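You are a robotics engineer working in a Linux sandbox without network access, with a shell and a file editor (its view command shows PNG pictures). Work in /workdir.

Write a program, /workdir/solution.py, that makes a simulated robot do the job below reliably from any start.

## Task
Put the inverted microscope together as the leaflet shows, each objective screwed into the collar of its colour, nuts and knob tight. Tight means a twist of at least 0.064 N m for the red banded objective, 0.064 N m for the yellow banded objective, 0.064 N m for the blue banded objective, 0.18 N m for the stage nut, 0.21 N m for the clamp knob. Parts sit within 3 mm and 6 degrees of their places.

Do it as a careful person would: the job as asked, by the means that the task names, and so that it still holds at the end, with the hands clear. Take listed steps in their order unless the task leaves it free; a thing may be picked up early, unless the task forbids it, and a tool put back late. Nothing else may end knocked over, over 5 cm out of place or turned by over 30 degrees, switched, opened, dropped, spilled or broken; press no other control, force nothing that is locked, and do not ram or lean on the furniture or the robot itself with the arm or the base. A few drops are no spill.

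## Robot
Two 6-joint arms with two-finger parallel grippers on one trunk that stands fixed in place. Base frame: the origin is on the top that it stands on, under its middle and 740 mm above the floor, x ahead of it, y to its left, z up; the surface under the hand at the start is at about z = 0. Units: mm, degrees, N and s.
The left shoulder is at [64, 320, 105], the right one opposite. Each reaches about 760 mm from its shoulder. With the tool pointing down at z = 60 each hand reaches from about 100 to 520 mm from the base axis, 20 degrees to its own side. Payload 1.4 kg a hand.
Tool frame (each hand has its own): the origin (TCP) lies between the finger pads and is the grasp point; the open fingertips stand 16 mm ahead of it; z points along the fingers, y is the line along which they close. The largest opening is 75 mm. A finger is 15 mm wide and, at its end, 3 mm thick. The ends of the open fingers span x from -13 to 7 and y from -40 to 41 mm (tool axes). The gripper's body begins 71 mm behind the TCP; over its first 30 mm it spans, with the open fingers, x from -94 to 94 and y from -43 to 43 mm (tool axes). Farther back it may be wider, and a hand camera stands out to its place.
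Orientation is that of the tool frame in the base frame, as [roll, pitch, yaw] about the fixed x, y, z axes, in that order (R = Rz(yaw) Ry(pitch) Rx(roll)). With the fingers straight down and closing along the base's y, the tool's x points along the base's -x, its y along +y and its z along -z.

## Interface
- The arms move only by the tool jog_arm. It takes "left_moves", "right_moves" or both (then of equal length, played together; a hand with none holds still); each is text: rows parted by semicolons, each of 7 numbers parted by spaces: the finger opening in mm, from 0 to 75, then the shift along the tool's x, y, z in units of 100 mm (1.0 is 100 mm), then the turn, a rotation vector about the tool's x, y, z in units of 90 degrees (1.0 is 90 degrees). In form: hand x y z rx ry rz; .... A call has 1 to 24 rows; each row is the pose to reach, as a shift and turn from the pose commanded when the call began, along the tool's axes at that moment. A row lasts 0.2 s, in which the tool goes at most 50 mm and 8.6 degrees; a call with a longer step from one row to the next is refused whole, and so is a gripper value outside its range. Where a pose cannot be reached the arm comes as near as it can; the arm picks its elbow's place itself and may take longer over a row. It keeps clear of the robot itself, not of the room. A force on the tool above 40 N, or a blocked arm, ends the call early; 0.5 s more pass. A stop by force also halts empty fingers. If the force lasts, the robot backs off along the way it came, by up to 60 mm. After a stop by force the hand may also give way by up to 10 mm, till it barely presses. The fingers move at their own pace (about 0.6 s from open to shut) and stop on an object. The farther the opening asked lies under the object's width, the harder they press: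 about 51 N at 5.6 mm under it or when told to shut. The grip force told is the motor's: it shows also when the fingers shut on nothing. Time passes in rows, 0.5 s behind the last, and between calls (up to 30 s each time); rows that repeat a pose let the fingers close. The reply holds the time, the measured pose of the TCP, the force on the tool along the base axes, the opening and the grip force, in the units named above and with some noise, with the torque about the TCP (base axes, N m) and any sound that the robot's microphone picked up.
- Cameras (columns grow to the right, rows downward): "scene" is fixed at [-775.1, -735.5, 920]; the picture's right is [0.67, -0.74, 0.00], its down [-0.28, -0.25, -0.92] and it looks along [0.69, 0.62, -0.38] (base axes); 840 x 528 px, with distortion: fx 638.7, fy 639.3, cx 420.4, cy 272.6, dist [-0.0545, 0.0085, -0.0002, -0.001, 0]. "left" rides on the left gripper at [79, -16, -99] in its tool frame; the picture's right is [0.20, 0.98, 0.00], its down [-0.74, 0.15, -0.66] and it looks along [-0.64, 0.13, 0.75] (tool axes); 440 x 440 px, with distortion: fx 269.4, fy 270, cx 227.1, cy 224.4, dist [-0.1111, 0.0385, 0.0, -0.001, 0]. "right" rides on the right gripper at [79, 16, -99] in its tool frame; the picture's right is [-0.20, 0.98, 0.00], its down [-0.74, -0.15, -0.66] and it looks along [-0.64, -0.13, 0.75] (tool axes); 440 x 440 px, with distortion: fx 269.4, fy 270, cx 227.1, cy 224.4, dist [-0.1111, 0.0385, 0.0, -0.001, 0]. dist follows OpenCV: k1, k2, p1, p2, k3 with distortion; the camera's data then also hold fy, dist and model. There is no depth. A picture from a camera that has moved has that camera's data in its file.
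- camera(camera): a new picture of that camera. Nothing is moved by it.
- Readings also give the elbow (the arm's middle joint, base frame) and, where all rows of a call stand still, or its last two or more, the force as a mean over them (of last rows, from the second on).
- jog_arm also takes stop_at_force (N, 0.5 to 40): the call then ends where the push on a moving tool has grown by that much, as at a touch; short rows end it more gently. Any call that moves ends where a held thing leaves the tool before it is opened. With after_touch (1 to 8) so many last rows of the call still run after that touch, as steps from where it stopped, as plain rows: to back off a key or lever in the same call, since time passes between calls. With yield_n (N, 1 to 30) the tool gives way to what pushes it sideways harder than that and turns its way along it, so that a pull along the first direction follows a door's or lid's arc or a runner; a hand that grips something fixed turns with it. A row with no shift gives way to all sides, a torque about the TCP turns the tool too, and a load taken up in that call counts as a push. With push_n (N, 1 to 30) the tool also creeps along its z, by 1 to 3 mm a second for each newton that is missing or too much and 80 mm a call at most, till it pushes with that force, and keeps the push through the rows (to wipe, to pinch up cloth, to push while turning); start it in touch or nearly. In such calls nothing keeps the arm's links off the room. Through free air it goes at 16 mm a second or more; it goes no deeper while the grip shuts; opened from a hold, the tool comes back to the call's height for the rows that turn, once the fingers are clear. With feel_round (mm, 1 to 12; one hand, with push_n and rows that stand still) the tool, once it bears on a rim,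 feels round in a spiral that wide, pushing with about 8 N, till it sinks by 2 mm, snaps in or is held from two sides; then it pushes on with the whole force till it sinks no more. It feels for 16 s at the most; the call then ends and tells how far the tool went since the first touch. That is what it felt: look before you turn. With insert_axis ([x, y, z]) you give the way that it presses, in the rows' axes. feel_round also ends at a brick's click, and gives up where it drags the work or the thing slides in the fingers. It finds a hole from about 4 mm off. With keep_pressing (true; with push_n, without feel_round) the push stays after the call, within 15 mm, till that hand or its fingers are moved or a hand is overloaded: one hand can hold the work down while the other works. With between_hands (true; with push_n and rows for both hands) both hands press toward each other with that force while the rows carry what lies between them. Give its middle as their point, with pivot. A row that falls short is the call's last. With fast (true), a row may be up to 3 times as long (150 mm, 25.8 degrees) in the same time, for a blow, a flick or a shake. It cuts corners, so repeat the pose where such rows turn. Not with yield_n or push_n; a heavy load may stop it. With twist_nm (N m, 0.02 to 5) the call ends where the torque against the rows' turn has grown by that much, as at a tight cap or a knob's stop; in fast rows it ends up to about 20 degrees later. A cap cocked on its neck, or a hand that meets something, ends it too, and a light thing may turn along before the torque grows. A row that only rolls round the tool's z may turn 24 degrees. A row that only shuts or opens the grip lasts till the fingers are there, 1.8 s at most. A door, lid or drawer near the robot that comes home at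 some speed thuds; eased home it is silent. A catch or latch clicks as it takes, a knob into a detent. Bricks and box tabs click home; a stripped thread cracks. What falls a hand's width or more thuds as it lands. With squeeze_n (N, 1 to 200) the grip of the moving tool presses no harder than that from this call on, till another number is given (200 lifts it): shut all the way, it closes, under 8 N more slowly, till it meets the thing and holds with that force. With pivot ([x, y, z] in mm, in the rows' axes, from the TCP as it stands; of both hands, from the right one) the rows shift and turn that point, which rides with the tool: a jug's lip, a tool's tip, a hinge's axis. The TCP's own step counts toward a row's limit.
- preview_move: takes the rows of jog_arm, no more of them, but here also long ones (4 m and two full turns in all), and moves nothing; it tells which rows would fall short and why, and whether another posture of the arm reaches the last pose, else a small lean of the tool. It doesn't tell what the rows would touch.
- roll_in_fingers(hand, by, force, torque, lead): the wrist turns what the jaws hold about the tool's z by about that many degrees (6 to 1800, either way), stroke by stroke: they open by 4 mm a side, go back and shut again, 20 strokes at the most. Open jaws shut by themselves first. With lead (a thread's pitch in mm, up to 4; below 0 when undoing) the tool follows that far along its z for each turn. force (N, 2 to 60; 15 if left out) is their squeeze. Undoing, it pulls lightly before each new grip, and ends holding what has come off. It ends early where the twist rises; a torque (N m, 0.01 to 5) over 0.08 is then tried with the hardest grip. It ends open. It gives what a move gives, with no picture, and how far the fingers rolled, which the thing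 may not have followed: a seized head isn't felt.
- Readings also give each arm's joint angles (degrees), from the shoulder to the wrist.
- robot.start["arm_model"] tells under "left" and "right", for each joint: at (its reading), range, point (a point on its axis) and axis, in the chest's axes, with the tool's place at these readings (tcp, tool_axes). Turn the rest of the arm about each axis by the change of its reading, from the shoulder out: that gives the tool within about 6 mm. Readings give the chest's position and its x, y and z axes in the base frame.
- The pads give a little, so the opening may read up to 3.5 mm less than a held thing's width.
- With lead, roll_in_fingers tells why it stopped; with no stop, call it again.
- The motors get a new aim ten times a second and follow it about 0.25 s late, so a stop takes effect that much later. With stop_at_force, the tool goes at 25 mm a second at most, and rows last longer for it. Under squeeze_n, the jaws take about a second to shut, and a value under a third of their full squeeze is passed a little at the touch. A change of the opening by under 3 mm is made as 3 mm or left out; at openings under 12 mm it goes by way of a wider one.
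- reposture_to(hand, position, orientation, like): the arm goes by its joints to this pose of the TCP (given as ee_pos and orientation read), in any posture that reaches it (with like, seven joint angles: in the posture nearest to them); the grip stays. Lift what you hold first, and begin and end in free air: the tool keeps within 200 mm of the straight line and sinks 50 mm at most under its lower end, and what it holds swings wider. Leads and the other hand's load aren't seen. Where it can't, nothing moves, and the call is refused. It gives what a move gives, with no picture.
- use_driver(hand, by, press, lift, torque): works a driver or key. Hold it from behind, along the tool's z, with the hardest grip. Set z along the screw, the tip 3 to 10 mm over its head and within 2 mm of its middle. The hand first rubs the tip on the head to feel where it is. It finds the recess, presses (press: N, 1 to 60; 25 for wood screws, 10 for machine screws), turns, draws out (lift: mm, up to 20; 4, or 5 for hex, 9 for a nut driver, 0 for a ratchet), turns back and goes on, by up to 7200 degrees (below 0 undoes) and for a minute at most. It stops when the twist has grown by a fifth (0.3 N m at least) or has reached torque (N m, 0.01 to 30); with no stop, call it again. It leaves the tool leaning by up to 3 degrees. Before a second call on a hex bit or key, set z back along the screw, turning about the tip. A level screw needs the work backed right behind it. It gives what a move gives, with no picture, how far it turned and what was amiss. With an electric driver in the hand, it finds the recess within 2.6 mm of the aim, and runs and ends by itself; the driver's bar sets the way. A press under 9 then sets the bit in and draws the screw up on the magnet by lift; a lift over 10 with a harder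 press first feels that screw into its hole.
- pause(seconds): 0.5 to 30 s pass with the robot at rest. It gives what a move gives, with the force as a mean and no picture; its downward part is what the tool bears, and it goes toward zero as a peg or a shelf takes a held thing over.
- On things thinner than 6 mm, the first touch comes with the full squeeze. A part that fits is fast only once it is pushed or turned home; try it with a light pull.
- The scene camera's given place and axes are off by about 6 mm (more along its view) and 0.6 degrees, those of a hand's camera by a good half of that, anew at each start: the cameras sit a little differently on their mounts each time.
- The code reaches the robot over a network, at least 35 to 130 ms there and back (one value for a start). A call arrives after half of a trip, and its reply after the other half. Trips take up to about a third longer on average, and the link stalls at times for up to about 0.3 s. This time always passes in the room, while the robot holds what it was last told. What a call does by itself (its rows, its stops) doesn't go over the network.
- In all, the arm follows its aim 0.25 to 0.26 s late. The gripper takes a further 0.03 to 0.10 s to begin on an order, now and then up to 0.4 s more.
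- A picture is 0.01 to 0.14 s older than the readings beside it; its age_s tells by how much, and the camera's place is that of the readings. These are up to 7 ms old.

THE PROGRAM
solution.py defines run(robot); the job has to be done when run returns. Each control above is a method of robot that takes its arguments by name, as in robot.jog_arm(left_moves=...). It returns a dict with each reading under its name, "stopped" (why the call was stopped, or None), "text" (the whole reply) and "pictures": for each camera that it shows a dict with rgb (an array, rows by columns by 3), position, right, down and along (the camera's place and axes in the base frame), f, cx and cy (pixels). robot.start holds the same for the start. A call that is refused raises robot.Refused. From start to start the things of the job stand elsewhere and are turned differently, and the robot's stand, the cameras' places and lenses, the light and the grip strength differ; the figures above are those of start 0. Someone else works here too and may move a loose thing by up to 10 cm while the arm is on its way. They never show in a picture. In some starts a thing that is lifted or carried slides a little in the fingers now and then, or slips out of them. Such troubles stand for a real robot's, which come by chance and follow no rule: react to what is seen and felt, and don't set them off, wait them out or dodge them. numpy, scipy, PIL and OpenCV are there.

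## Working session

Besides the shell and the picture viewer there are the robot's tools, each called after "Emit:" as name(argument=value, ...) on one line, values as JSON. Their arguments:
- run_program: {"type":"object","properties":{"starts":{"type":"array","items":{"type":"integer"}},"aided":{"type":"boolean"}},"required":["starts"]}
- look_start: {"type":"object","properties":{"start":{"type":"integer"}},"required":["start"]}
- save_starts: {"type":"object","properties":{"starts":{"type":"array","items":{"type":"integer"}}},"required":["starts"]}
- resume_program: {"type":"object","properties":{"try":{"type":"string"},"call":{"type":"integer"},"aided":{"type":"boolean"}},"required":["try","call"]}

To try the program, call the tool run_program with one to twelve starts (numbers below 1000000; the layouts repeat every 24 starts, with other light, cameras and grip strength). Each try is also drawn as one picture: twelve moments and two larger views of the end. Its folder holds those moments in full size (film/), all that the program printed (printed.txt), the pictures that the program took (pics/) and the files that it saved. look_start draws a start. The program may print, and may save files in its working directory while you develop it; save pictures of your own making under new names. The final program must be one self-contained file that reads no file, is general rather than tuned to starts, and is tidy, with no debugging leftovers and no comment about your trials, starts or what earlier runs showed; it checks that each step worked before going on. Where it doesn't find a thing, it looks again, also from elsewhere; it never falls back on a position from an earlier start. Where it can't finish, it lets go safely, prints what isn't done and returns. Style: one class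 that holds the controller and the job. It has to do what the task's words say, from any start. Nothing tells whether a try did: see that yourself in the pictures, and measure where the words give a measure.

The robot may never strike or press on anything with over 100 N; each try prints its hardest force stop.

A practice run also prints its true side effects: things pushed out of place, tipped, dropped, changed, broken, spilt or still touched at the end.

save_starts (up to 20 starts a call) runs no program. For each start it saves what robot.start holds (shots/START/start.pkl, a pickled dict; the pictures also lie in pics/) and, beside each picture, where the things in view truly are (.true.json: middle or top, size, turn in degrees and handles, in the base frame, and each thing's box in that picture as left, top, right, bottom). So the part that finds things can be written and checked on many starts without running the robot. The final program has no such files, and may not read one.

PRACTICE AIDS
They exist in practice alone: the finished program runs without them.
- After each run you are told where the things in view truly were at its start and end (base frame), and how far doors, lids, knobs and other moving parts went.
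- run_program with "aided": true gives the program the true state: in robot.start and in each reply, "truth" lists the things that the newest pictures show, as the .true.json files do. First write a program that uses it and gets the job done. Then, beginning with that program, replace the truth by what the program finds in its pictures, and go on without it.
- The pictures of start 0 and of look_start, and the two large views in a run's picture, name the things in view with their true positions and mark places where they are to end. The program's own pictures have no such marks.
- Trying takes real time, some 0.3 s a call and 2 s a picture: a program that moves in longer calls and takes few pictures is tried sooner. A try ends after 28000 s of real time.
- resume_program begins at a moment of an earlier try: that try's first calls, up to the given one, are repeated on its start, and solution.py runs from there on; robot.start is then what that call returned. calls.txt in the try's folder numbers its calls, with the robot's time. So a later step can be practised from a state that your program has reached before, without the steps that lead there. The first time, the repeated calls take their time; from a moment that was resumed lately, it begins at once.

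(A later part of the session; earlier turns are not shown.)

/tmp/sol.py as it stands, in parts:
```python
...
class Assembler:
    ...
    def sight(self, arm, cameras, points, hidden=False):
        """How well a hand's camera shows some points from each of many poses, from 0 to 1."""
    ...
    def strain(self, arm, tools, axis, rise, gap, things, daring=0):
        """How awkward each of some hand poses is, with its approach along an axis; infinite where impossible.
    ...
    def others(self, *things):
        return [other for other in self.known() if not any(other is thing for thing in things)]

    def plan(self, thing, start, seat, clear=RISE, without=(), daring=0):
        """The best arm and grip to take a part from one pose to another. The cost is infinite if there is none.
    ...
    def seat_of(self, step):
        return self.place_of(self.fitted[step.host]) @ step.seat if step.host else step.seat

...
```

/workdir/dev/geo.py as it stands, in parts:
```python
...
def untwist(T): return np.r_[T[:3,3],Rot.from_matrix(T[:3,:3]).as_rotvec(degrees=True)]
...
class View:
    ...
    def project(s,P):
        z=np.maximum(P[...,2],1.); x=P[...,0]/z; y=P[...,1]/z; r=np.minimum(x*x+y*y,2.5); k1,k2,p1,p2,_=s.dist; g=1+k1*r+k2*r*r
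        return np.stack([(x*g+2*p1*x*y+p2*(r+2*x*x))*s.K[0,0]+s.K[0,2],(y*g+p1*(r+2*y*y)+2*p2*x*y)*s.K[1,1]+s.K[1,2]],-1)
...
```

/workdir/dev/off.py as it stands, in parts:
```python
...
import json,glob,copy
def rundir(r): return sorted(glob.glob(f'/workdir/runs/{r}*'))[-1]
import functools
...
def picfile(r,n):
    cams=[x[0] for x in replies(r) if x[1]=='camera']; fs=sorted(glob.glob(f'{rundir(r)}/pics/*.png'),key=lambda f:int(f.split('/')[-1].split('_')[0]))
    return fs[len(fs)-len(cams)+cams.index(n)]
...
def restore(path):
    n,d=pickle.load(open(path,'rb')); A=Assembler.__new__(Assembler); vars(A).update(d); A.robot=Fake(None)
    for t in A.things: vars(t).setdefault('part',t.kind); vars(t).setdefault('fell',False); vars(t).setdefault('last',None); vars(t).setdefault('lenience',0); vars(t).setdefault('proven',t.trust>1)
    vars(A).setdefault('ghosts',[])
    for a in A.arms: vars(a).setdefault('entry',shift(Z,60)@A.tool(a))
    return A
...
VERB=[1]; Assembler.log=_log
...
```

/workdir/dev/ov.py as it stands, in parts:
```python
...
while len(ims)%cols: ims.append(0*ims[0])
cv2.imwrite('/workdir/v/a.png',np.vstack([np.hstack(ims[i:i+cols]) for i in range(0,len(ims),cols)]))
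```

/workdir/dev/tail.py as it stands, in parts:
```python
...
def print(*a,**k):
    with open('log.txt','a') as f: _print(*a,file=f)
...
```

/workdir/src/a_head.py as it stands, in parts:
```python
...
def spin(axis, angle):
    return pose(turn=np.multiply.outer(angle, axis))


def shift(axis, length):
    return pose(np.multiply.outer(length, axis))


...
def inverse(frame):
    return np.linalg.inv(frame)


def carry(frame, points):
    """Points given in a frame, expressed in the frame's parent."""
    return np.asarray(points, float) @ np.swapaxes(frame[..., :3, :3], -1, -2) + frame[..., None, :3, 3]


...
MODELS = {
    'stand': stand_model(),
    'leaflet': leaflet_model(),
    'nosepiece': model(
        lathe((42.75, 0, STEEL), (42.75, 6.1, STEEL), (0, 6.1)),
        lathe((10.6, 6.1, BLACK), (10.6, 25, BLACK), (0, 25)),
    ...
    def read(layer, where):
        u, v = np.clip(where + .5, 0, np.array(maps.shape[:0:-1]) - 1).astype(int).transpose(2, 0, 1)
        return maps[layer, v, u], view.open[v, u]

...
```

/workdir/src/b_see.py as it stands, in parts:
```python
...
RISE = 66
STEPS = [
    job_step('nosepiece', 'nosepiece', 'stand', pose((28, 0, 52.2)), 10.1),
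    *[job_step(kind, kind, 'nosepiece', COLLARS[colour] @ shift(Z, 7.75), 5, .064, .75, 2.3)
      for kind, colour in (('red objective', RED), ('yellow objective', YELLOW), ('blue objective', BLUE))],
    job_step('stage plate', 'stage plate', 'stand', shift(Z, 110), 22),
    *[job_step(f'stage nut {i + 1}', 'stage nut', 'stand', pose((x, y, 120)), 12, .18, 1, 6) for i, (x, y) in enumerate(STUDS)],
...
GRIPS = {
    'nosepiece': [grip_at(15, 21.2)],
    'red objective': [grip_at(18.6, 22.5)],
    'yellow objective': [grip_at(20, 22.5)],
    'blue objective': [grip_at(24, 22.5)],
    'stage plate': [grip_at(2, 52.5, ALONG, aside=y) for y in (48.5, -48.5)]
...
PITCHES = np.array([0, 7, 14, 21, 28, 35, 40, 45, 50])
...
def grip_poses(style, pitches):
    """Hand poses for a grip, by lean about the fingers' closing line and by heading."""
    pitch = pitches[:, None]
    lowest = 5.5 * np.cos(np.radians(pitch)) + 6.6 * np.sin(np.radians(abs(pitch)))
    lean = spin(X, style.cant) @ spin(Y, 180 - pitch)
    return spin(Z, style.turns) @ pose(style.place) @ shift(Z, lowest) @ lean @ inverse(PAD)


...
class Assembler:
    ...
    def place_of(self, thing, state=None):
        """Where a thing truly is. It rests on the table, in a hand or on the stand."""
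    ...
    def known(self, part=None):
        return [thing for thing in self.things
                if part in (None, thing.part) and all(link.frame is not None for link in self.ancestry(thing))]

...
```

View /workdir/runs/056_start69/film.png

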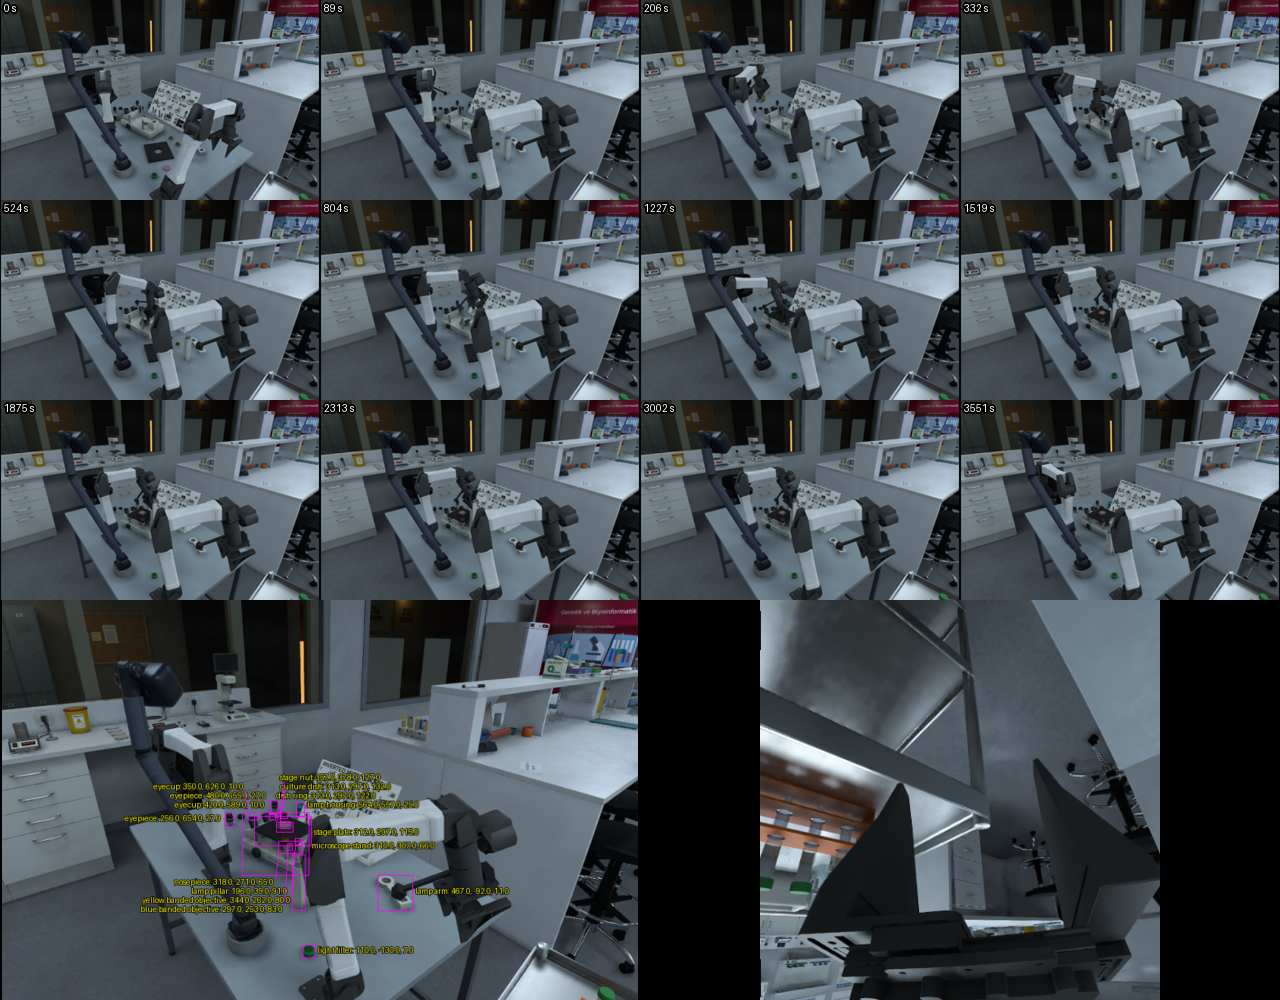

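```bash
cd /workdir/dev; cat > sheet.py <<'E'
import sys,glob,cv2,numpy as np
r=sys.argv[1]; kw=dict(a.split('=') for a in sys.argv[2:] if '=' in a); ns=[a for a in sys.argv[2:] if '=' not in a]
d=sorted(glob.glob(f'/workdir/runs/{r}*'))[-1]
F={int(f.split('/')[-1].split('_')[0]):f for f in glob.glob(d+'/pics/*.png')}
sel=[]
for a in ns:
    if '-' in a:
        p=list(map(int,a.split('-'))); sel+=[n for n in sorted(F) if p[0]<=n<=p[1]][::p[2] if len(p)>2 else 1]
    else: sel.append(int(a))
s=float(kw.get('s',.5)); cols=int(kw.get('cols',6)); ims=[]
for n in sel:
    im=cv2.imread(F[n]).astype(np.float32); im=(np.clip(im/np.percentile(im[:250],95)*.85,0,1)**.8*255).astype('uint8')[:400][::-1,::-1]
    if 'crop' in kw: x0,y0,x1,y1=map(int,kw['crop'].split(',')); im=im[y0:y1,x0:x1]
    im=cv2.resize(im,None,fx=s,fy=s,interpolation=cv2.INTER_AREA if s<1 else cv2.INTER_CUBIC); cv2.putText(im,F[n].split('/')[-1][:-4],(3,14),0,.5,(0,255,255)); ims.append(im)
h,w=ims[0].shape[:2]; M=np.zeros((h*-(-len(ims)//cols),w*cols,3),'uint8')
for k,i in enumerate(ims): M[h*(k//cols):h*(k//cols+1),w*(k%cols):w*(k%cols+1)]=i
cv2.imwrite('/workdir/v/a.png',M); print(len(ims),M.shape)
E
ls /workdir/v >/dev/null 2>&1 || mkdir /workdir/v; awk '$2>1000 && $2<1500' ../runs/056_start69/calls.txt | grep camera | awk '{printf "%s(%d) ",$1,$2}'; ls ../runs/056_start69/pics/*.png | sed 's/.*\///' | sort -n | sed -n '130,200p' | tr '\n' ' '; python3 sheet.py 056_start69 500-660 s=.5 cols=8
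```

```text
366(1013) 380(1043) 383(1050) 385(1055) 389(1061) 392(1067) 394(1072) 398(1079) 402(1086) 405(1092) 407(1095) 415(1114) 422(1133) 429(1152) 436(1170) 443(1189) 450(1213) 465(1243) 468(1250) 470(1254) 474(1260) 477(1268) 479(1272) 483(1278) 487(1283) 490(1290) 496(1301) 498(1306) 500(1311) 503(1323) 505(1329) 507(1333) 510(1340) 512(1345) 514(1351) 518(1358) 521(1367) 523(1370) 527(1376) 531(1381) 534(1389) 540(1398) 542(1403) 545(1408) 551(1417) 553(1423) 556(1428) 562(1437) 564(1442) 567(1447) 569(1454) 572(1460) 575(1468) 577(1473) 582(1483) 587(1492) 547_left.png 549_left.png 551_left.png 554_left.png 556_left.png 558_left.png 561_left.png 563_left.png 565_left.png 569_left.png 573_left.png 575_left.png 579_left.png 583_left.png 586_left.png 592_left.png 594_left.png 597_left.png 603_left.png 605_left.png 608_left.png 614_left.png 617_left.png 620_left.png 622_left.png 625_left.png 628_left.png 630_left.png 635_left.png 640_left.png 645_left.png 650_left.png 656_left.png 661_left.png 666_left.png 671_left.png 676_left.png 681_left.png 686_left.png 691_left.png 696_left.png 705_left.png 707_left.png 712_left.png 715_left.png 717_left.png 721_left.png 724_left.png 726_left.png 731_left.png 736_left.png 742_left.png 747_left.png 752_left.png 757_left.png 762_left.png 767_left.png 772_left.png 777_left.png 782_left.png 788_left.png 793_left.png 801_left.png 803_left.png 808_left.png 810_left.png 812_left.png 816_left.png 819_left.png 821_left.png 826_left.png 42 (1200, 1760, 3)
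```

View /workdir/v/a.png

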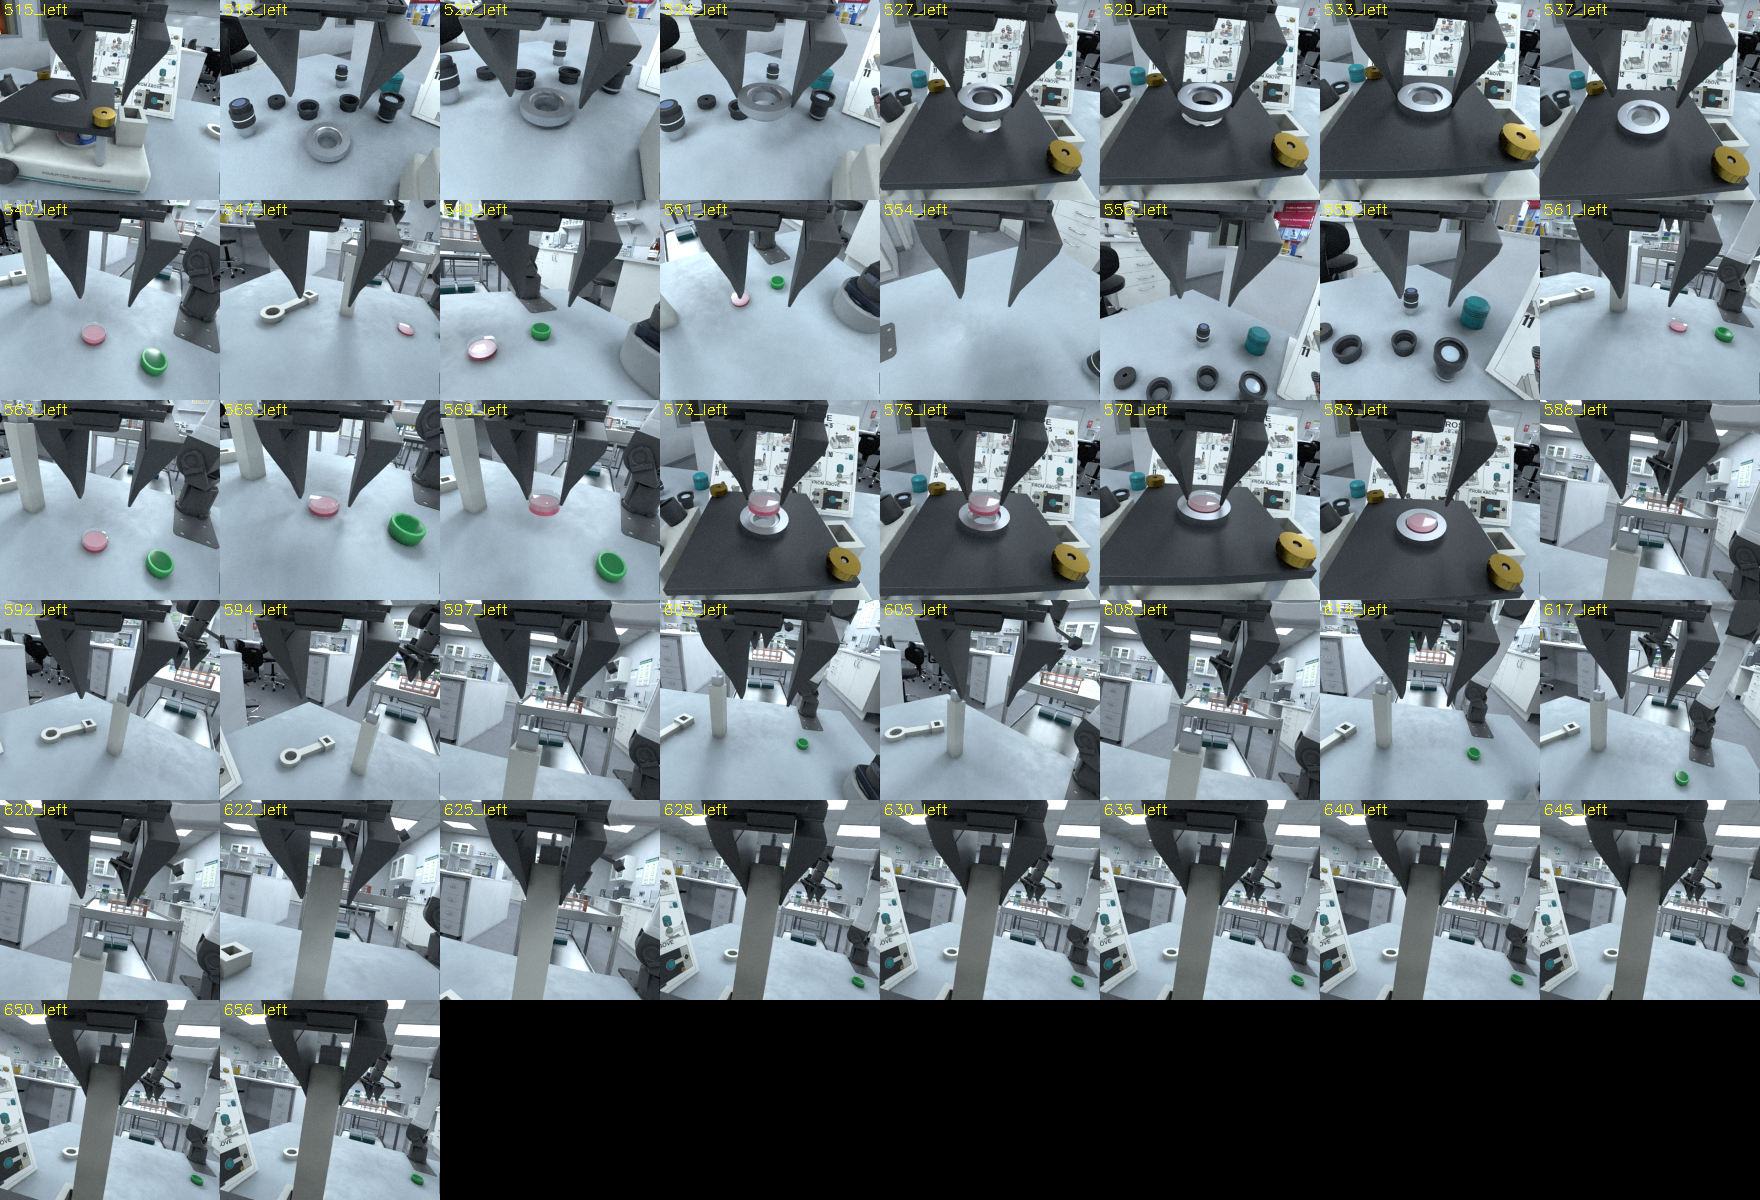

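```bash
cd /workdir/dev; python3 sheet.py 056_start69 696 705 707 712 715 717 721 724 726 731 801 803 808 810 812 816 819 821 900-1700-8 s=.5 cols=8; for r in ../runs/05[01]_*; do echo $r $(grep "plan lamp pillar" $r/log.txt | tail -1 | cut -c1-120) $(awk '/CK lamp pillar brought/,/CK lamp pillar done/' $r/log.txt | grep -c pecked); done
```

```text
40 (1000, 1760, 3)
../runs/050_start44 [482 1087s] plan lamp pillar left cost 26.24 pitch 35 width 26 skew 0 [-50. 4. 104. 40. -16. 29.] 1
../runs/050_start45 [461 1082s] plan lamp pillar left cost 36.9 pitch 50 width 32 skew 0 [-48. 29. 79. 34. -33. 37.] 4
../runs/050_start46 [475 1037s] plan lamp pillar left cost 25.61 pitch 50 width 26 skew 0 [-65. 34. 68. 34. 27. -24.] 1
../runs/050_start47 [490 1096s] plan lamp pillar left cost 23.2 pitch 35 width 26 skew 0 [-68. 6. 102. 45. 23. -40.] 1
../runs/050_start59 [518 1153s] plan lamp pillar left cost 24.27 pitch 40 width 26 skew 0 [-57. 16. 93. 32. -2. 4.] 2
../runs/050_start61 [519 1215s] plan lamp pillar left cost 33.02 pitch 50 width 26 skew 0 [-66. 33. 66. 54. 44. -52.] 1
../runs/050_start70 [435 975s] plan lamp pillar left cost 25.51 pitch 50 width 26 skew 0 [-65. 34. 69. 34. 26. -24.] 1
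../runs/050_start74 [445 1005s] plan lamp pillar left cost 30.92 pitch 50 width 26 skew 0 [-63. 35. 65. 34. 28. -31.] 1
../runs/050_start75 [516 1186s] plan lamp pillar left cost 18.82 pitch 35 width 26 skew 0 [-55. 8. 101. 36. 4. -8.] 1
../runs/050_start76 [556 1202s] plan lamp pillar left cost 25.08 pitch 40 width 26 skew 0 [-57. 10. 101. 31. -10. 7.] 1
../runs/050_start77 [502 1145s] plan lamp pillar left cost 22.27 pitch 35 width 26 skew 0 [-52. 7. 103. 39. 7. -4.] 1
../runs/050_start78 [494 1093s] plan lamp pillar left cost 25.96 pitch 35 width 26 skew 0 [-64. 9. 97. 44. 22. -33.] 1
../runs/051_start62 [443 1052s] plan lamp pillar left cost 44.14 pitch 50 width 32 skew 0 [-56. 23. 90. 17. -10. 7.] 1
../runs/051_start63 [693 1836s] plan lamp pillar on its side right cost 43.42 pitch 14 width 32 skew 0 [31. 41. 71. 55. -6. 27.] 0
../runs/051_start64 [476 1060s] plan lamp pillar left cost 24.41 pitch 35 width 26 skew 0 [-63. 8. 99. 49. 24. -41.] 1
../runs/051_start65 [457 1039s] plan lamp pillar left cost 30.65 pitch 45 width 32 skew 0 [-54. 26. 82. 24. -7. 6.] 1
../runs/051_start66 [467 1062s] plan lamp pillar left cost 33.74 pitch 50 width 26 skew 0 [-61. 28. 73. 57. 48. -67.] 1
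../runs/051_start72 [472 1043s] plan lamp pillar left cost 34.6 pitch 50 width 32 skew 0 [-49. -1. 119. 13. -6. 4.] 1
../runs/051_start73 [478 1064s] plan lamp pillar left cost 28.72 pitch 45 width 26 skew 0 [-58. 27. 75. 52. 37. -48.] 1
../runs/051_start79 [452 1032s] plan lamp pillar left cost 32.45 pitch 45 width 26 skew 0 [-57. 25. 79. 51. 41. -59.] 1
../runs/051_start80 [464 1034s] plan lamp pillar left cost 27.15 pitch 45 width 26 skew 0 [-61. 22. 81. 56. 39. -61.] 2
../runs/051_start81 [503 1105s] plan lamp pillar left cost 26.58 pitch 40 width 26 skew 0 [-61. 11. 98. 45. 28. -39.] 1
../runs/051_start82 [476 1066s] plan lamp pillar left cost 27.85 pitch 40 width 26 skew 0 [-61. 17. 90. 52. 34. -53.] 1
../runs/051_start84 [425 970s] plan lamp pillar left cost 32.35 pitch 45 width 32 skew 0 [-45. 15. 96. 25. -21. 26.] 1
```

View /workdir/v/a.png

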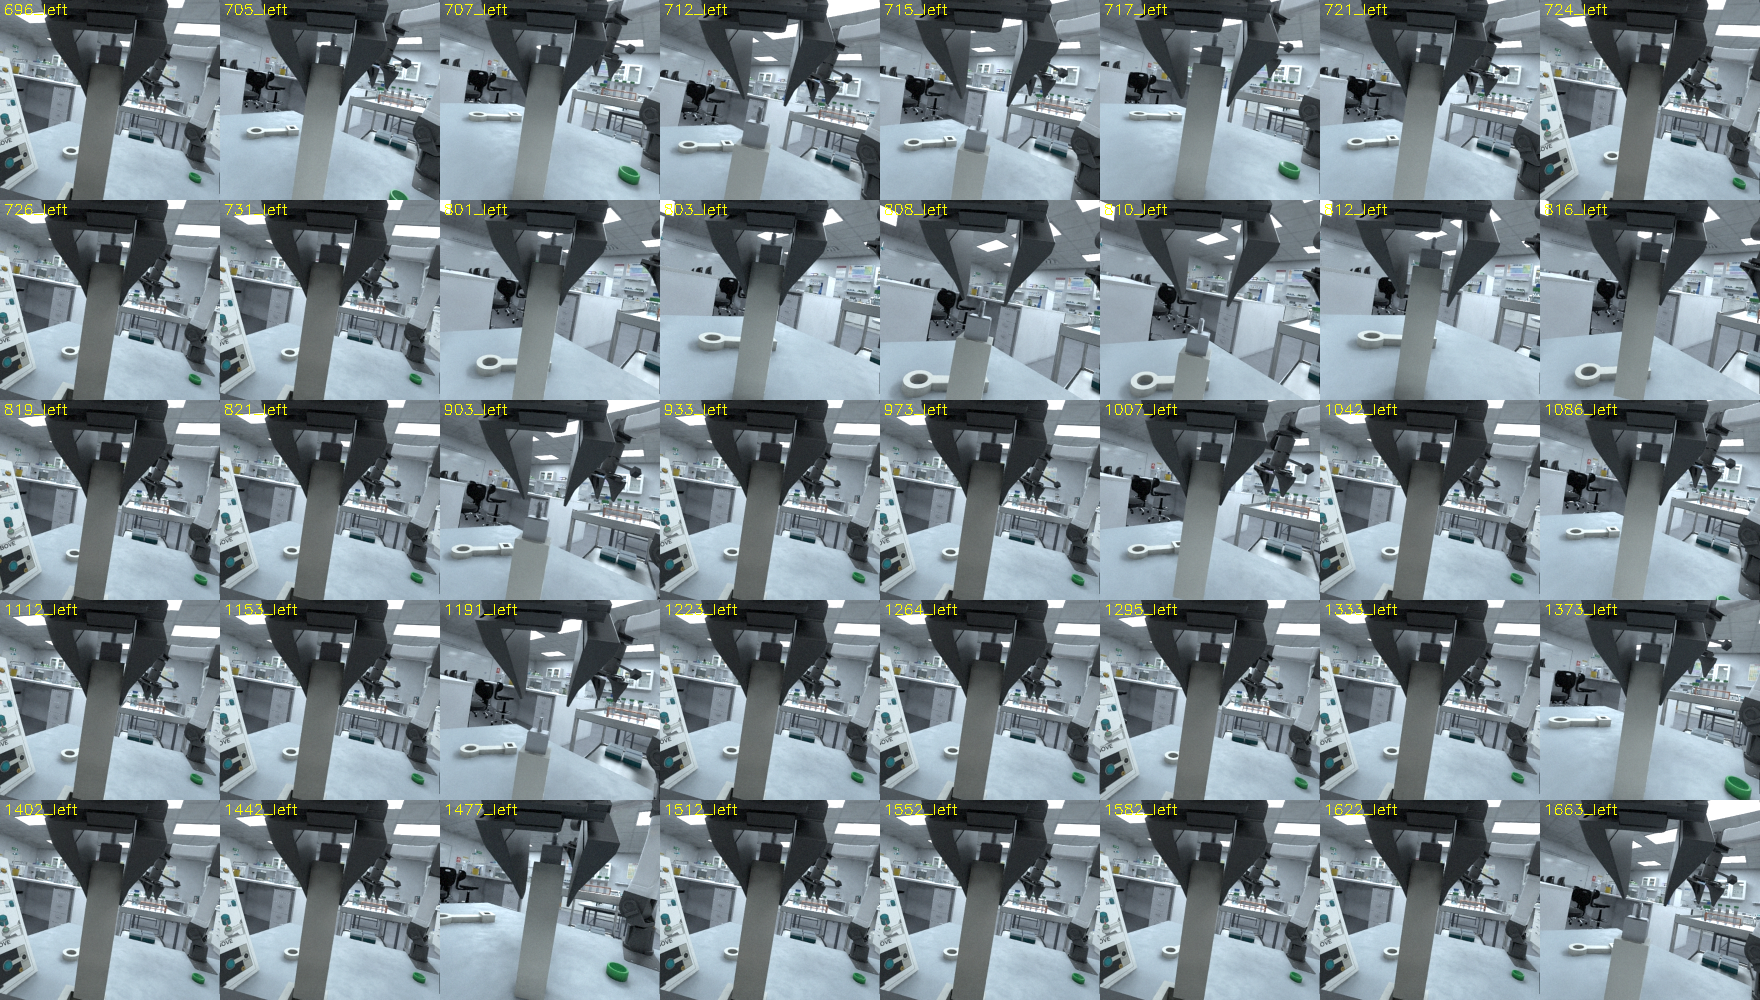

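```bash
cd /workdir/dev; ls ../runs/050_start45 ../runs/050_start45/ck | head -80 | tr '\n' ' '; echo; awk '/CK culture dish done/,/CK lamp pillar done/' ../runs/050_start45/log.txt | cut -c1-200; for r in 051_start62 051_start72 051_start65 050_start46; do echo $r; awk '/CK lamp pillar brought/,/CK lamp pillar done/' ../runs/$r/log.txt | cut -c1-200 | head -7; done
```

```text
../runs/050_start45: calls.txt ck film.png log.txt looks.pkl ov printed.txt replies.pkl solution.py  ../runs/050_start45/ck: 113.pkl 126.pkl 135.pkl 165.pkl 177.pkl 186.pkl 218.pkl 231.pkl 249.pkl 261.pkl 271.pkl 333.pkl 34.pkl 345.pkl 355.pkl 417.pkl 428.pkl 438.pkl 451.pkl 461.pkl 47.pkl 474.pkl 512.pkl 526.pkl 539.pkl 552.pkl 562.pkl 58.pkl 648.pkl 660.pkl 677.pkl 690.pkl 702.pkl 714.pkl 72.pkl 742.pkl 767.pkl 793.pkl 81.pkl 819.pkl 
[461 1082s] CK culture dish done
[461 1082s] plan lamp pillar left cost 36.9 pitch 50 width 32 skew 0 [-48.  29.  79.  34. -33.  37.]
[461 1082s] travel left [[  0. -15. 107.  66.  -2.   7.] [-40.  17.  60.  58. -26.  26.] [-47.  32.  54.  57. -34.  37.]] 13 [22.77 10.14] 20
[464 1089s] look left 97/113 s20 pillar76
[466 1094s] look left 162/199 s5 pillar65 arm72
[469 1100s] gripped 31.7 32 [ 3.32 -0.25  0.79  0.2   0.48 -0.04] 57.9
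[471 1102s] slide -2.34 0.48 0.34
[471 1102s] look left 115/137 s1 pillar66
[471 1102s] in hand [ 4.16 -0.21 -0.1   0.37  0.67 -0.26] 31.7 [-3.4  3.9 -4.8]
[471 1102s] travel left [[-48.  31.  55.  57. -33.  37.] [-25.  10.  66.  70. -42.  53.] [ -3.  -3.  89.  79. -49.  71.]] 7 [49.77 15.01] 20
[474 1111s] slide 0.74 0.54 0.43
[474 1111s] look left 148/174 s13 pillar69 arm81 filter66
[474 1111s] CK lamp pillar brought
[476 1115s] slide -2.27 0.53 0.44
[476 1115s] look left 142/173 s4 pillar67 arm81 filter68
[476 1115s] lined [ 0.02 -2.62 58.02 -0.34 -0.29 -0.25]
[477 1120s]   above [-0.13 -3.83 54.02 -0.58 -0.37 -0.19] [ 1.2  0.6 -1.1]
[478 1122s] pecked [ 0. -0. -0.] [ 1.58 -0.41 47.81  0.13 -0.25  0.07] [2.2 2.5 4.7]
[479 1124s] pressed [ 3.86 -0.9  46.9   0.23 -0.95  0.08] [-2.1  3.6 11.7] [ 5.85  1.66  0.92  0.45  1.16 -0.17]
[480 1124s] slide -2.3 0.52 0.44
[480 1124s] look left 143/186 s13 plate71 pillar59 arm78 filter74
[480 1124s] seen [ 3.25  0.63 47.32  0.43 -0.72  0.41]
[483 1130s] slide 0 0.56 0.54
[483 1130s] look left 144/177 s5 pillar66 arm85 filter70
[483 1130s] lined [ 2.96  0.65 56.62  0.12  0.01  0.13]
[484 1134s]   above [ 0.25 -0.28 52.22 -0.03  0.09  0.06] [ 1.4  0.1 -2.2]
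[485 1136s] pecked [0. 0. 0.] [ 1.06 -0.65 47.79 -0.11 -0.1  -0.03] [2.3 0.2 1. ]
[486 1138s] pressed [ 1.43 -0.33 42.85 -0.19 -0.47 -0.03] [ 0.  -0.9  1.1] [ 1.86  0.2  -0.19 -0.19  0.59  0.19]
[487 1140s] pressed [ 2.4  -1.15 38.48 -0.32 -0.46 -0.29] [-2.2 -0.1 -0.3] [ 3.35  0.53 -0.95 -0.57  1.09  0.26]
[488 1142s] pressed [ 1.99 -0.91 35.66  0.13 -0.49 -0.15] [0.  1.2 6.9] [ 5.67  1.52 -0.49 -0.55  1.58  0.07]
[489 1144s] pressed [ 1.37 -0.87 33.98  0.33 -0.5  -0.11] [-2.3  2.   9.4] [ 8.48  2.93  1.11 -0.38  2.07 -0.24]
[490 1144s] slide 15.5 0.48 0.45
[490 1144s] look left 195/234 s7 plate78 nut69 pillar64 arm82 filter69
[490 1144s] seen [ 1.31  0.28 51.38  0.51 -0.05 -0.1 ]
[493 1149s] slide 0 0.51 0.41
[493 1149s] look left 191/219 s5 plate80 pillar65 arm84 filter72
[493 1149s] lined [ 0.67  0.05 56.16  0.21 -0.06  0.01]
[494 1154s]   above [ 0.22 -1.01 54.13  0.05 -0.27  0.19] [ 1.3 -0.1 -0.3]
[495 1156s] pecked [-0.67 -0.19 -0.  ] [ 0.73 -1.51 47.7  -0.46 -0.24  0.07] [1.6 0.8 3.5]
[496 1158s] pressed [ 1.38 -1.88 44.55 -0.02 -0.36 -0.09] [-0.1  3.1  5.5] [ 3.    1.03  1.12 -0.26  0.62  0.36]
[497 1160s] pressed [ 1.25 -2.06 42.75  0.05 -0.26 -0.11] [-4.7  5.9 11.6] [ 6.13  2.42  2.22 -0.28  0.88  0.25]
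[498 1160s] slide -2.4 0.46 0.34
[498 1160s] look left 233/263 s7 plate79 nut74 pillar62 arm83 filter74
[498 1160s] seen [ 1.02  0.08 43.13  0.28 -0.27  0.03]
[501 1165s] slide 0 0.51 0.41
[501 1165s] look left 193/222 s5 plate84 pillar65 arm86 filter72
[501 1165s] lined [ 0.24 -0.12 55.78 -0.31  0.27  0.06]
[502 1170s]   above [ 0.79 -1.32 54.   -0.53  0.2   0.02] [ 1.   1.2 -0.5]
[503 1172s] pecked [ 1.02 -0.82  0.  ] [ 0.9  -1.17 46.89 -0.41  0.09  0.07] [0.9 1.7 3.8]
[504 1174s] pressed [ 0.64 -0.97 43.56 -0.41  0.    0.07] [-3.2  2.7  7.5] [ 1.47  2.41  1.54 -0.41 -0.06  0.72]
[505 1175s] pressed [ 0.57 -1.15 37.77 -0.16 -0.2   0.07] [-4.6  1.5  4.7] [ 0.74  3.76  1.17 -0.45  0.15  0.89]
[506 1177s] pressed [ 0.83 -1.11 35.35 -0.29 -0.2   0.11] [-3.4  5.3  8.9] [ 2.66  4.53  2.86 -0.53  0.37  1.18]
[507 1179s] pressed [ 0.63 -1.13 29.61 -0.36 -0.29  0.13] [-3.6  1.8  9. ] [ 2.31  5.47  2.05 -0.63  0.67  1.54]
[508 1179s] slide -2.68 0.43 0.34
[508 1179s] look left 249/279 s4 plate77 nut70 pillar60 arm84 filter75
[508 1179s] seen [ 0.71 -0.14 29.33 -0.33 -0.25 -0.03]
[512 1186s] look left 93/121 s0 pillar72
[512 1186s] inspected [ 0.02 -0.04 -0.29  0.05  0.02 -0.39] 0.72
[512 1186s] CK lamp pillar done
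051_start62
[455 1079s] CK lamp pillar brought
[457 1083s] slide 0 0.53 0.44
[457 1083s] look left 244/269 s3 plate88 pillar66 arm83 filter75
[457 1083s] lined [-0.25 -2.59 56.79 -0.48 -0.13 -0.07]
[458 1087s]   above [ 1.44 -2.78 52.76 -0.1  -0.12 -0.28] [ 2.2  0.4 -1.4]
[459 1089s] pecked [ 0. -0. -0.] [ 0.8   0.56 47.46  0.16 -0.21  0.13] [ 2.1 -0.5  0. ]
[460 1091s] pressed [ 0.23 -0.23 41.77 -0.16 -0.23  0.24] [-2.1 -1.2  0.4] [ 0.28 -0.27  0.02  0.27  0.45  0.23]
051_start72
[484 1069s] CK lamp pillar brought
[486 1073s] slide -1.24 0.52 0.37
[486 1073s] look left 168/199 s2 plate78 pillar66 arm85 filter73
[486 1073s] lined [ 0.21 -1.17 57.18 -0.34  0.02  0.01]
[487 1077s]   above [ 1.03 -0.65 54.23 -0.19  0.14 -0.1 ] [ 0.1 -0.4 -2.5]
[488 1079s] pecked [ 0. -0. -0.] [ 1.02  0.67 45.3  -0.02 -0.34 -0.19] [ 2.4 -0.3 -0.8]
[489 1081s] pressed [ 1.98  0.21 42.41  0.05 -0.45 -0.1 ] [2.6 0.3 2.6] [ 1.56 -0.83 -0.5  -0.18  0.81 -0.21]
051_start65
[470 1066s] CK lamp pillar brought
[472 1070s] slide -0.64 0.59 0.46
[472 1070s] look left 243/258 s1 plate90 pillar71 arm84
[472 1070s] lined [-0.48 -1.53 57.5  -0.13 -0.18 -0.07]
[473 1074s]   above [-1.19 -2.2  52.68 -0.18  0.02 -0.17] [ 1.7  0.8 -0.5]
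[474 1076s] pecked [ 0. -0.  0.] [ 1.73 -0.34 46.34  0.03 -0.17 -0.46] [2.  0.2 0.1]
[475 1077s] pressed [ 0.96  0.57 42.94  0.1  -0.28 -0.09] [-2.  -1.5  1. ] [ 2.29 -0.05 -0.27 -0.29  0.45 -0.49]
050_start46
[485 1062s] CK lamp pillar brought
[487 1066s] slide -1.48 0.66 0.38
[487 1066s] look left 275/322 s3 plate82 nut58 ring64 pillar75 arm83
[487 1066s] lined [-1.26 -2.93 56.93 -0.44  0.25  0.3 ]
[488 1070s]   above [-0.26 -1.58 52.27 -0.36  0.37 -0.05] [ 1.6 -0.1  0.4]
[489 1072s] pecked [ 0. -0.  0.] [-0.21  0.05 47.42 -0.07 -0.23 -0.01] [-0.5 -1.5 -0.5]
[490 1074s] pressed [ 0.27  0.75 41.    0.14  0.15 -0.07] [ 0.   0.  -0.5] [ 0.08 -0.22 -0.87 -0.11  0.07  0.01]
```

```bash
cd /workdir/dev; cat > t_pil.py <<'E'
from off import *
import re
VERB[0]=0
step=[s for s in STEPS if s.name=='lamp pillar'][0]
for r in sys.argv[1:]:
    L=open(rundir(r)+'/log.txt').read()
    n=int(re.findall(r'\[(\d+) \d+s\] CK culture dish done',L)[-1])
    A=restore(f'{rundir(r)}/ck/{n}.pkl'); th=A.known('lamp pillar')
    if not th: continue
    th=th[0]; seat=A.seat_of(step); arm=A.arms[0]; others=A.others(th)
    seats=seat@spin(Z,np.array([0,180])); print(r,untwist(A.place_of(A.fitted['stand']))[[0,1,5]])
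    p=A.plan(th,A.place_of(th),seat,step.clear); print('  chosen',p.cost,p.pitch,p.style.tip,p.style.width)
    for style in GRIPS['lamp pillar']:
        grips=grip_poses(style,PITCHES); rise=max(RISE,2*MODELS[th.kind].centre[2]+15-style.tip)
        taking=A.strain(arm,A.place_of(th)@grips,Z,rise,style.gap,others)
        tools=seats@grips[:,:,None]
        giving=A.strain(arm,tools,seat[:3,2],step.clear,style.width+10,others)
        for i,pitch in enumerate(PITCHES):
            g=giving[i,0]; w=g.argmin()
            if np.isfinite(g[w]):
                cam=shift(Z,57)@tools[i,0,w]@arm.mount
                pts=carry(seat,np.array([[0,0,50.5],[-35,0,70],[-35,40,70],[-35,-40,70],[-35,75,70],[-35,-75,70]]))
                print('   tip',style.tip,'w',style.width,'pitch',pitch,'take %.0f give %.0f'%(taking[i].min(),g[w]),project(arm.view,carry(inverse(cam),pts)).round().astype(int).tolist(),A.sight(arm,cam,pts))
E
ulimit -v 2500000; timeout 250 python3 t_pil.py 050_start45 051_start62 051_start72 051_start65 050_start46 050_start44
```

```text
050_start45 [324.12 288.29 -78.03]
  chosen 36.900575219619775 50 104 32
   tip 104 w 32 pitch 45 take 12 give 23 [[258, -1], [273, -33], [356, -7], [180, -60], [422, 15], [90, -91]] [0.   0.   0.   0.   0.23 0.  ]
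   tip 104 w 32 pitch 50 take 11 give 19 [[262, -17], [278, -48], [368, -19], [178, -79], [439, 4], [77, -118]] [0. 0. 0. 0. 0. 0.]
   tip 104 w 26 pitch 28 take inf give 16 [[244, 48], [292, 80], [273, 120], [320, 21], [260, 146], [361, -64]] [0.98 1.   0.93 0.5  0.84 0.  ]
   tip 104 w 26 pitch 35 take inf give 11 [[249, 29], [300, 65], [278, 104], [332, 4], [265, 129], [387, -99]] [0.77 1.   0.95 0.   0.86 0.  ]
   tip 104 w 26 pitch 40 take inf give 10 [[253, 14], [305, 54], [283, 93], [342, -8], [268, 117], [412, -131]] [0.23 1.   0.96 0.   0.86 0.  ]
   tip 104 w 26 pitch 45 take inf give 10 [[258, -1], [312, 44], [287, 82], [353, -21], [272, 105], [438, -160]] [0.   1.   0.98 0.   0.77 0.  ]
   tip 104 w 26 pitch 50 take inf give 11 [[262, -17], [319, 33], [292, 71], [365, -34], [277, 93], [468, -186]] [0.   0.96 0.94 0.   0.68 0.  ]
   tip 120 w 26 pitch 35 take inf give 12 [[251, 12], [300, 46], [279, 88], [332, -17], [266, 114], [388, -132]] [0.12 1.   0.91 0.   0.82 0.  ]
   tip 120 w 26 pitch 40 take inf give 11 [[256, -6], [307, 33], [284, 75], [343, -35], [270, 101], [414, -170]] [0.   0.96 0.93 0.   0.84 0.  ]
   tip 120 w 26 pitch 45 take inf give 10 [[261, -25], [314, 20], [289, 63], [356, -54], [274, 88], [443, -208]] [0.   0.46 0.94 0.   0.85 0.  ]
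   tip 120 w 26 pitch 50 take inf give 11 [[267, -45], [322, 7], [295, 50], [372, -75], [279, 75], [479, -251]] [0.   0.   0.96 0.   0.79 0.  ]
051_start62 [303.67 272.8  -88.53]
  chosen 44.13645024049668 50 104 32
   tip 104 w 32 pitch 50 take 7 give 30 [[261, -17], [276, -47], [366, -18], [176, -78], [437, 5], [75, -116]] [0. 0. 0. 0. 0. 0.]
   tip 104 w 26 pitch 21 take inf give 24 [[239, 68], [285, 95], [268, 135], [309, 39], [256, 162], [340, -35]] [0.96 0.99 0.91 1.   0.83 0.  ]
   tip 104 w 26 pitch 28 take inf give 11 [[243, 49], [291, 80], [272, 120], [319, 22], [260, 146], [359, -63]] [0.98 1.   0.93 0.5  0.84 0.  ]
   tip 104 w 26 pitch 35 take inf give 10 [[248, 29], [299, 65], [278, 105], [331, 5], [264, 130], [385, -98]] [0.81 1.   0.95 0.   0.86 0.  ]
   tip 104 w 26 pitch 40 take inf give 10 [[252, 15], [304, 55], [282, 94], [340, -8], [268, 118], [409, -130]] [0.23 1.   0.96 0.   0.86 0.  ]
   tip 104 w 26 pitch 45 take inf give 10 [[257, -1], [311, 44], [286, 83], [351, -20], [272, 106], [435, -159]] [0.   1.   0.98 0.   0.77 0.  ]
   tip 104 w 26 pitch 50 take inf give 11 [[261, -17], [317, 34], [291, 71], [363, -33], [276, 94], [464, -186]] [0.   0.96 0.94 0.   0.68 0.  ]
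   tip 120 w 26 pitch 28 take inf give 15 [[245, 35], [291, 64], [273, 105], [318, 5], [261, 132], [356, -82]] [0.94 0.97 0.89 0.   0.81 0.  ]
   tip 120 w 26 pitch 35 take inf give 11 [[250, 12], [299, 47], [279, 88], [331, -17], [266, 115], [385, -131]] [0.15 1.   0.91 0.   0.82 0.  ]
   tip 120 w 26 pitch 40 take inf give 10 [[255, -5], [306, 34], [284, 76], [342, -34], [270, 102], [411, -169]] [0.   0.96 0.93 0.   0.84 0.  ]
   tip 120 w 26 pitch 45 take inf give 10 [[260, -24], [313, 21], [289, 63], [355, -53], [274, 89], [440, -207]] [0.   0.46 0.94 0.   0.85 0.  ]
   tip 120 w 26 pitch 50 take inf give 11 [[266, -44], [321, 7], [294, 50], [370, -74], [279, 75], [475, -250]] [0.   0.   0.96 0.   0.79 0.  ]
051_start72 [333.54 282.86 -82.12]
  chosen 34.60035825276168 50 104 32
   tip 104 w 32 pitch 45 take 7 give 24 [[256, 0], [270, -32], [353, -7], [178, -59], [419, 14], [88, -88]] [0.   0.   0.   0.   0.23 0.  ]
   tip 104 w 32 pitch 50 take 7 give 21 [[260, -17], [275, -47], [365, -19], [175, -77], [436, 4], [75, -114]] [0. 0. 0. 0. 0. 0.]
   tip 104 w 26 pitch 28 take inf give 12 [[243, 49], [291, 80], [272, 120], [318, 21], [260, 146], [358, -63]] [0.98 1.   0.93 0.5  0.84 0.  ]
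   tip 104 w 26 pitch 35 take inf give 10 [[248, 29], [298, 65], [277, 104], [330, 4], [264, 130], [383, -98]] [0.81 1.   0.94 0.   0.86 0.  ]
   tip 104 w 26 pitch 40 take inf give 9 [[252, 15], [304, 54], [282, 93], [339, -8], [268, 118], [407, -130]] [0.23 1.   0.96 0.   0.86 0.  ]
   tip 104 w 26 pitch 45 take inf give 10 [[256, -1], [310, 44], [286, 82], [350, -21], [272, 106], [433, -159]] [0.   1.   0.97 0.   0.77 0.  ]
   tip 104 w 26 pitch 50 take inf give 10 [[261, -17], [317, 33], [291, 71], [362, -34], [276, 93], [462, -186]] [0.   0.96 0.94 0.   0.68 0.  ]
   tip 120 w 26 pitch 28 take inf give 17 [[244, 35], [291, 64], [273, 105], [317, 5], [261, 132], [355, -82]] [0.93 0.97 0.89 0.   0.81 0.  ]
   tip 120 w 26 pitch 35 take inf give 11 [[250, 12], [299, 46], [278, 88], [330, -17], [265, 115], [384, -131]] [0.15 1.   0.91 0.   0.82 0.  ]
   tip 120 w 26 pitch 40 take inf give 10 [[254, -5], [305, 34], [283, 76], [341, -34], [269, 102], [409, -170]] [0.   0.96 0.93 0.   0.84 0.  ]
   tip 120 w 26 pitch 45 take inf give 10 [[259, -24], [312, 20], [288, 63], [354, -53], [274, 89], [437, -207]] [0.   0.46 0.94 0.   0.85 0.  ]
   tip 120 w 26 pitch 50 take inf give 10 [[265, -44], [320, 7], [294, 50], [369, -75], [278, 75], [472, -250]] [0.   0.   0.96 0.   0.79 0.  ]
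051_start65 [237.34 278.78 -83.96]
  chosen 30.654325746845103 45 104 32
   tip 104 w 32 pitch 35 take inf give 22 [[249, 31], [262, -3], [335, 19], [182, -23], [393, 37], [108, -43]] [0.85 0.   0.39 0.   1.   0.  ]
   tip 104 w 32 pitch 40 take 8 give 18 [[253, 16], [266, -16], [344, 7], [181, -39], [406, 27], [100, -63]] [0.31 0.   0.   0.   0.69 0.  ]
   tip 104 w 32 pitch 45 take 7 give 17 [[257, 1], [271, -30], [354, -4], [180, -57], [420, 17], [90, -85]] [0.   0.   0.   0.   0.31 0.  ]
   tip 104 w 32 pitch 50 take 7 give 18 [[262, -15], [277, -44], [366, -16], [177, -75], [437, 7], [78, -111]] [0. 0. 0. 0. 0. 0.]
   tip 104 w 26 pitch 28 take inf give 17 [[244, 50], [292, 81], [273, 121], [320, 23], [260, 147], [359, -60]] [0.98 1.   0.93 0.58 0.84 0.  ]
   tip 104 w 26 pitch 35 take inf give 13 [[249, 31], [299, 67], [278, 106], [331, 6], [265, 131], [384, -94]] [0.85 1.   0.95 0.   0.86 0.  ]
   tip 104 w 26 pitch 40 take inf give 13 [[253, 16], [305, 56], [282, 95], [341, -6], [268, 119], [408, -125]] [0.31 1.   0.96 0.   0.85 0.  ]
   tip 104 w 26 pitch 45 take inf give 13 [[257, 1], [311, 46], [287, 84], [352, -18], [272, 107], [435, -155]] [0.   1.   0.98 0.   0.77 0.  ]
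   tip 104 w 26 pitch 50 take inf give 13 [[262, -15], [318, 35], [292, 73], [364, -31], [276, 95], [464, -181]] [0.   1.   0.93 0.   0.67 0.  ]
   tip 120 w 32 pitch 45 take 7 give 28 [[260, -22], [276, -61], [357, -35], [185, -91], [423, -14], [96, -126]] [0. 0. 0. 0. 0. 0.]
   tip 120 w 32 pitch 50 take 7 give 24 [[266, -42], [283, -83], [372, -53], [183, -120], [444, -30], [80, -166]] [0. 0. 0. 0. 0. 0.]
   tip 120 w 26 pitch 35 take inf give 17 [[251, 14], [300, 48], [279, 89], [331, -15], [266, 116], [385, -126]] [0.19 1.   0.91 0.   0.82 0.  ]
   tip 120 w 26 pitch 40 take inf give 14 [[255, -3], [306, 35], [284, 77], [342, -32], [270, 103], [411, -165]] [0.   1.   0.93 0.   0.84 0.  ]
   tip 120 w 26 pitch 45 take inf give 14 [[260, -22], [313, 22], [289, 64], [355, -50], [274, 90], [439, -202]] [0.   0.54 0.94 0.   0.85 0.  ]
   tip 120 w 26 pitch 50 take inf give 13 [[266, -42], [321, 9], [295, 51], [370, -71], [279, 76], [474, -244]] [0.   0.01 0.96 0.   0.78 0.  ]
050_start46 [ 300.62  285.05 -107.  ]
  chosen 25.612339254649495 50 120 26
   tip 104 w 26 pitch 21 take inf give 20 [[239, 69], [285, 96], [267, 136], [309, 40], [256, 163], [340, -33]] [0.96 0.99 0.91 1.   0.83 0.  ]
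   tip 104 w 26 pitch 28 take inf give 9 [[243, 50], [291, 81], [272, 121], [319, 23], [260, 147], [358, -60]] [0.98 1.   0.93 0.58 0.84 0.  ]
   tip 104 w 26 pitch 35 take inf give 8 [[248, 31], [298, 66], [277, 106], [330, 6], [264, 131], [383, -94]] [0.85 1.   0.95 0.   0.86 0.  ]
   tip 104 w 26 pitch 40 take inf give 8 [[252, 16], [304, 56], [282, 95], [340, -6], [268, 119], [407, -125]] [0.31 1.   0.96 0.   0.85 0.  ]
   tip 104 w 26 pitch 45 take inf give 8 [[256, 1], [310, 46], [286, 84], [351, -18], [272, 107], [433, -155]] [0.   1.   0.98 0.   0.76 0.  ]
   tip 104 w 26 pitch 50 take 10 give 8 [[261, -15], [317, 35], [291, 73], [363, -31], [276, 95], [462, -181]] [0.   1.   0.93 0.   0.67 0.  ]
   tip 120 w 26 pitch 28 take inf give 12 [[245, 36], [291, 65], [273, 106], [317, 7], [261, 133], [355, -79]] [0.94 0.97 0.89 0.   0.81 0.  ]
   tip 120 w 26 pitch 35 take inf give 9 [[250, 14], [299, 48], [279, 89], [330, -15], [266, 116], [384, -127]] [0.19 1.   0.91 0.   0.82 0.  ]
   tip 120 w 26 pitch 40 take inf give 8 [[255, -4], [305, 35], [283, 77], [341, -32], [269, 103], [410, -166]] [0.   1.   0.93 0.   0.84 0.  ]
   tip 120 w 26 pitch 45 take inf give 8 [[260, -22], [313, 22], [288, 64], [354, -51], [274, 90], [438, -203]] [0.   0.54 0.94 0.   0.85 0.  ]
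   tip 120 w 26 pitch 50 take 10 give 8 [[265, -42], [321, 9], [294, 51], [369, -71], [279, 76], [473, -245]] [0.   0.01 0.96 0.   0.78 0.  ]
050_start44 [245.61 283.37 -86.51]
  chosen inf 0 104 32
   tip 104 w 26 pitch 28 take inf give 17 [[243, 51], [291, 82], [272, 121], [318, 24], [259, 147], [358, -59]] [0.98 1.   0.93 0.62 0.84 0.  ]
   tip 104 w 26 pitch 35 take inf give 13 [[248, 31], [298, 67], [277, 106], [330, 7], [264, 131], [382, -93]] [0.88 1.   0.95 0.   0.86 0.  ]
   tip 104 w 26 pitch 40 take inf give 12 [[252, 17], [304, 57], [281, 95], [339, -5], [267, 119], [406, -123]] [0.31 1.   0.96 0.   0.85 0.  ]
   tip 104 w 26 pitch 45 take inf give 12 [[256, 2], [310, 46], [286, 84], [350, -17], [271, 107], [432, -153]] [0.   1.   0.98 0.   0.76 0.  ]
   tip 104 w 26 pitch 50 take inf give 12 [[260, -14], [317, 36], [291, 73], [362, -30], [275, 95], [461, -178]] [0.   1.   0.93 0.   0.67 0.  ]
   tip 120 w 26 pitch 35 take inf give 16 [[250, 14], [298, 49], [278, 90], [329, -14], [265, 116], [383, -125]] [0.23 1.   0.91 0.   0.82 0.  ]
   tip 120 w 26 pitch 40 take inf give 13 [[254, -3], [305, 36], [283, 77], [340, -31], [269, 103], [409, -164]] [0.   1.   0.93 0.   0.84 0.  ]
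   tip 120 w 26 pitch 45 take inf give 13 [[259, -21], [312, 23], [288, 65], [353, -49], [273, 90], [437, -200]] [0.   0.54 0.94 0.   0.85 0.  ]
   tip 120 w 26 pitch 50 take inf give 13 [[265, -42], [320, 9], [294, 52], [368, -70], [278, 77], [471, -242]] [0.   0.04 0.96 0.   0.78 0.  ]
```

```bash
cd /workdir/dev; L=$(ls ../runs/056_start83/pics/*.png | sed 's/.*\///; s/_.*//' | sort -n | tail -18 | tr '\n' ' '); echo $L; python3 sheet.py 056_start83 $L s=1.3 cols=6 crop=110,110,330,330
```

```text
876 878 885 889 891 893 897 899 901 906 910 913 915 919 923 925 931 935
18 (858, 1716, 3)
```

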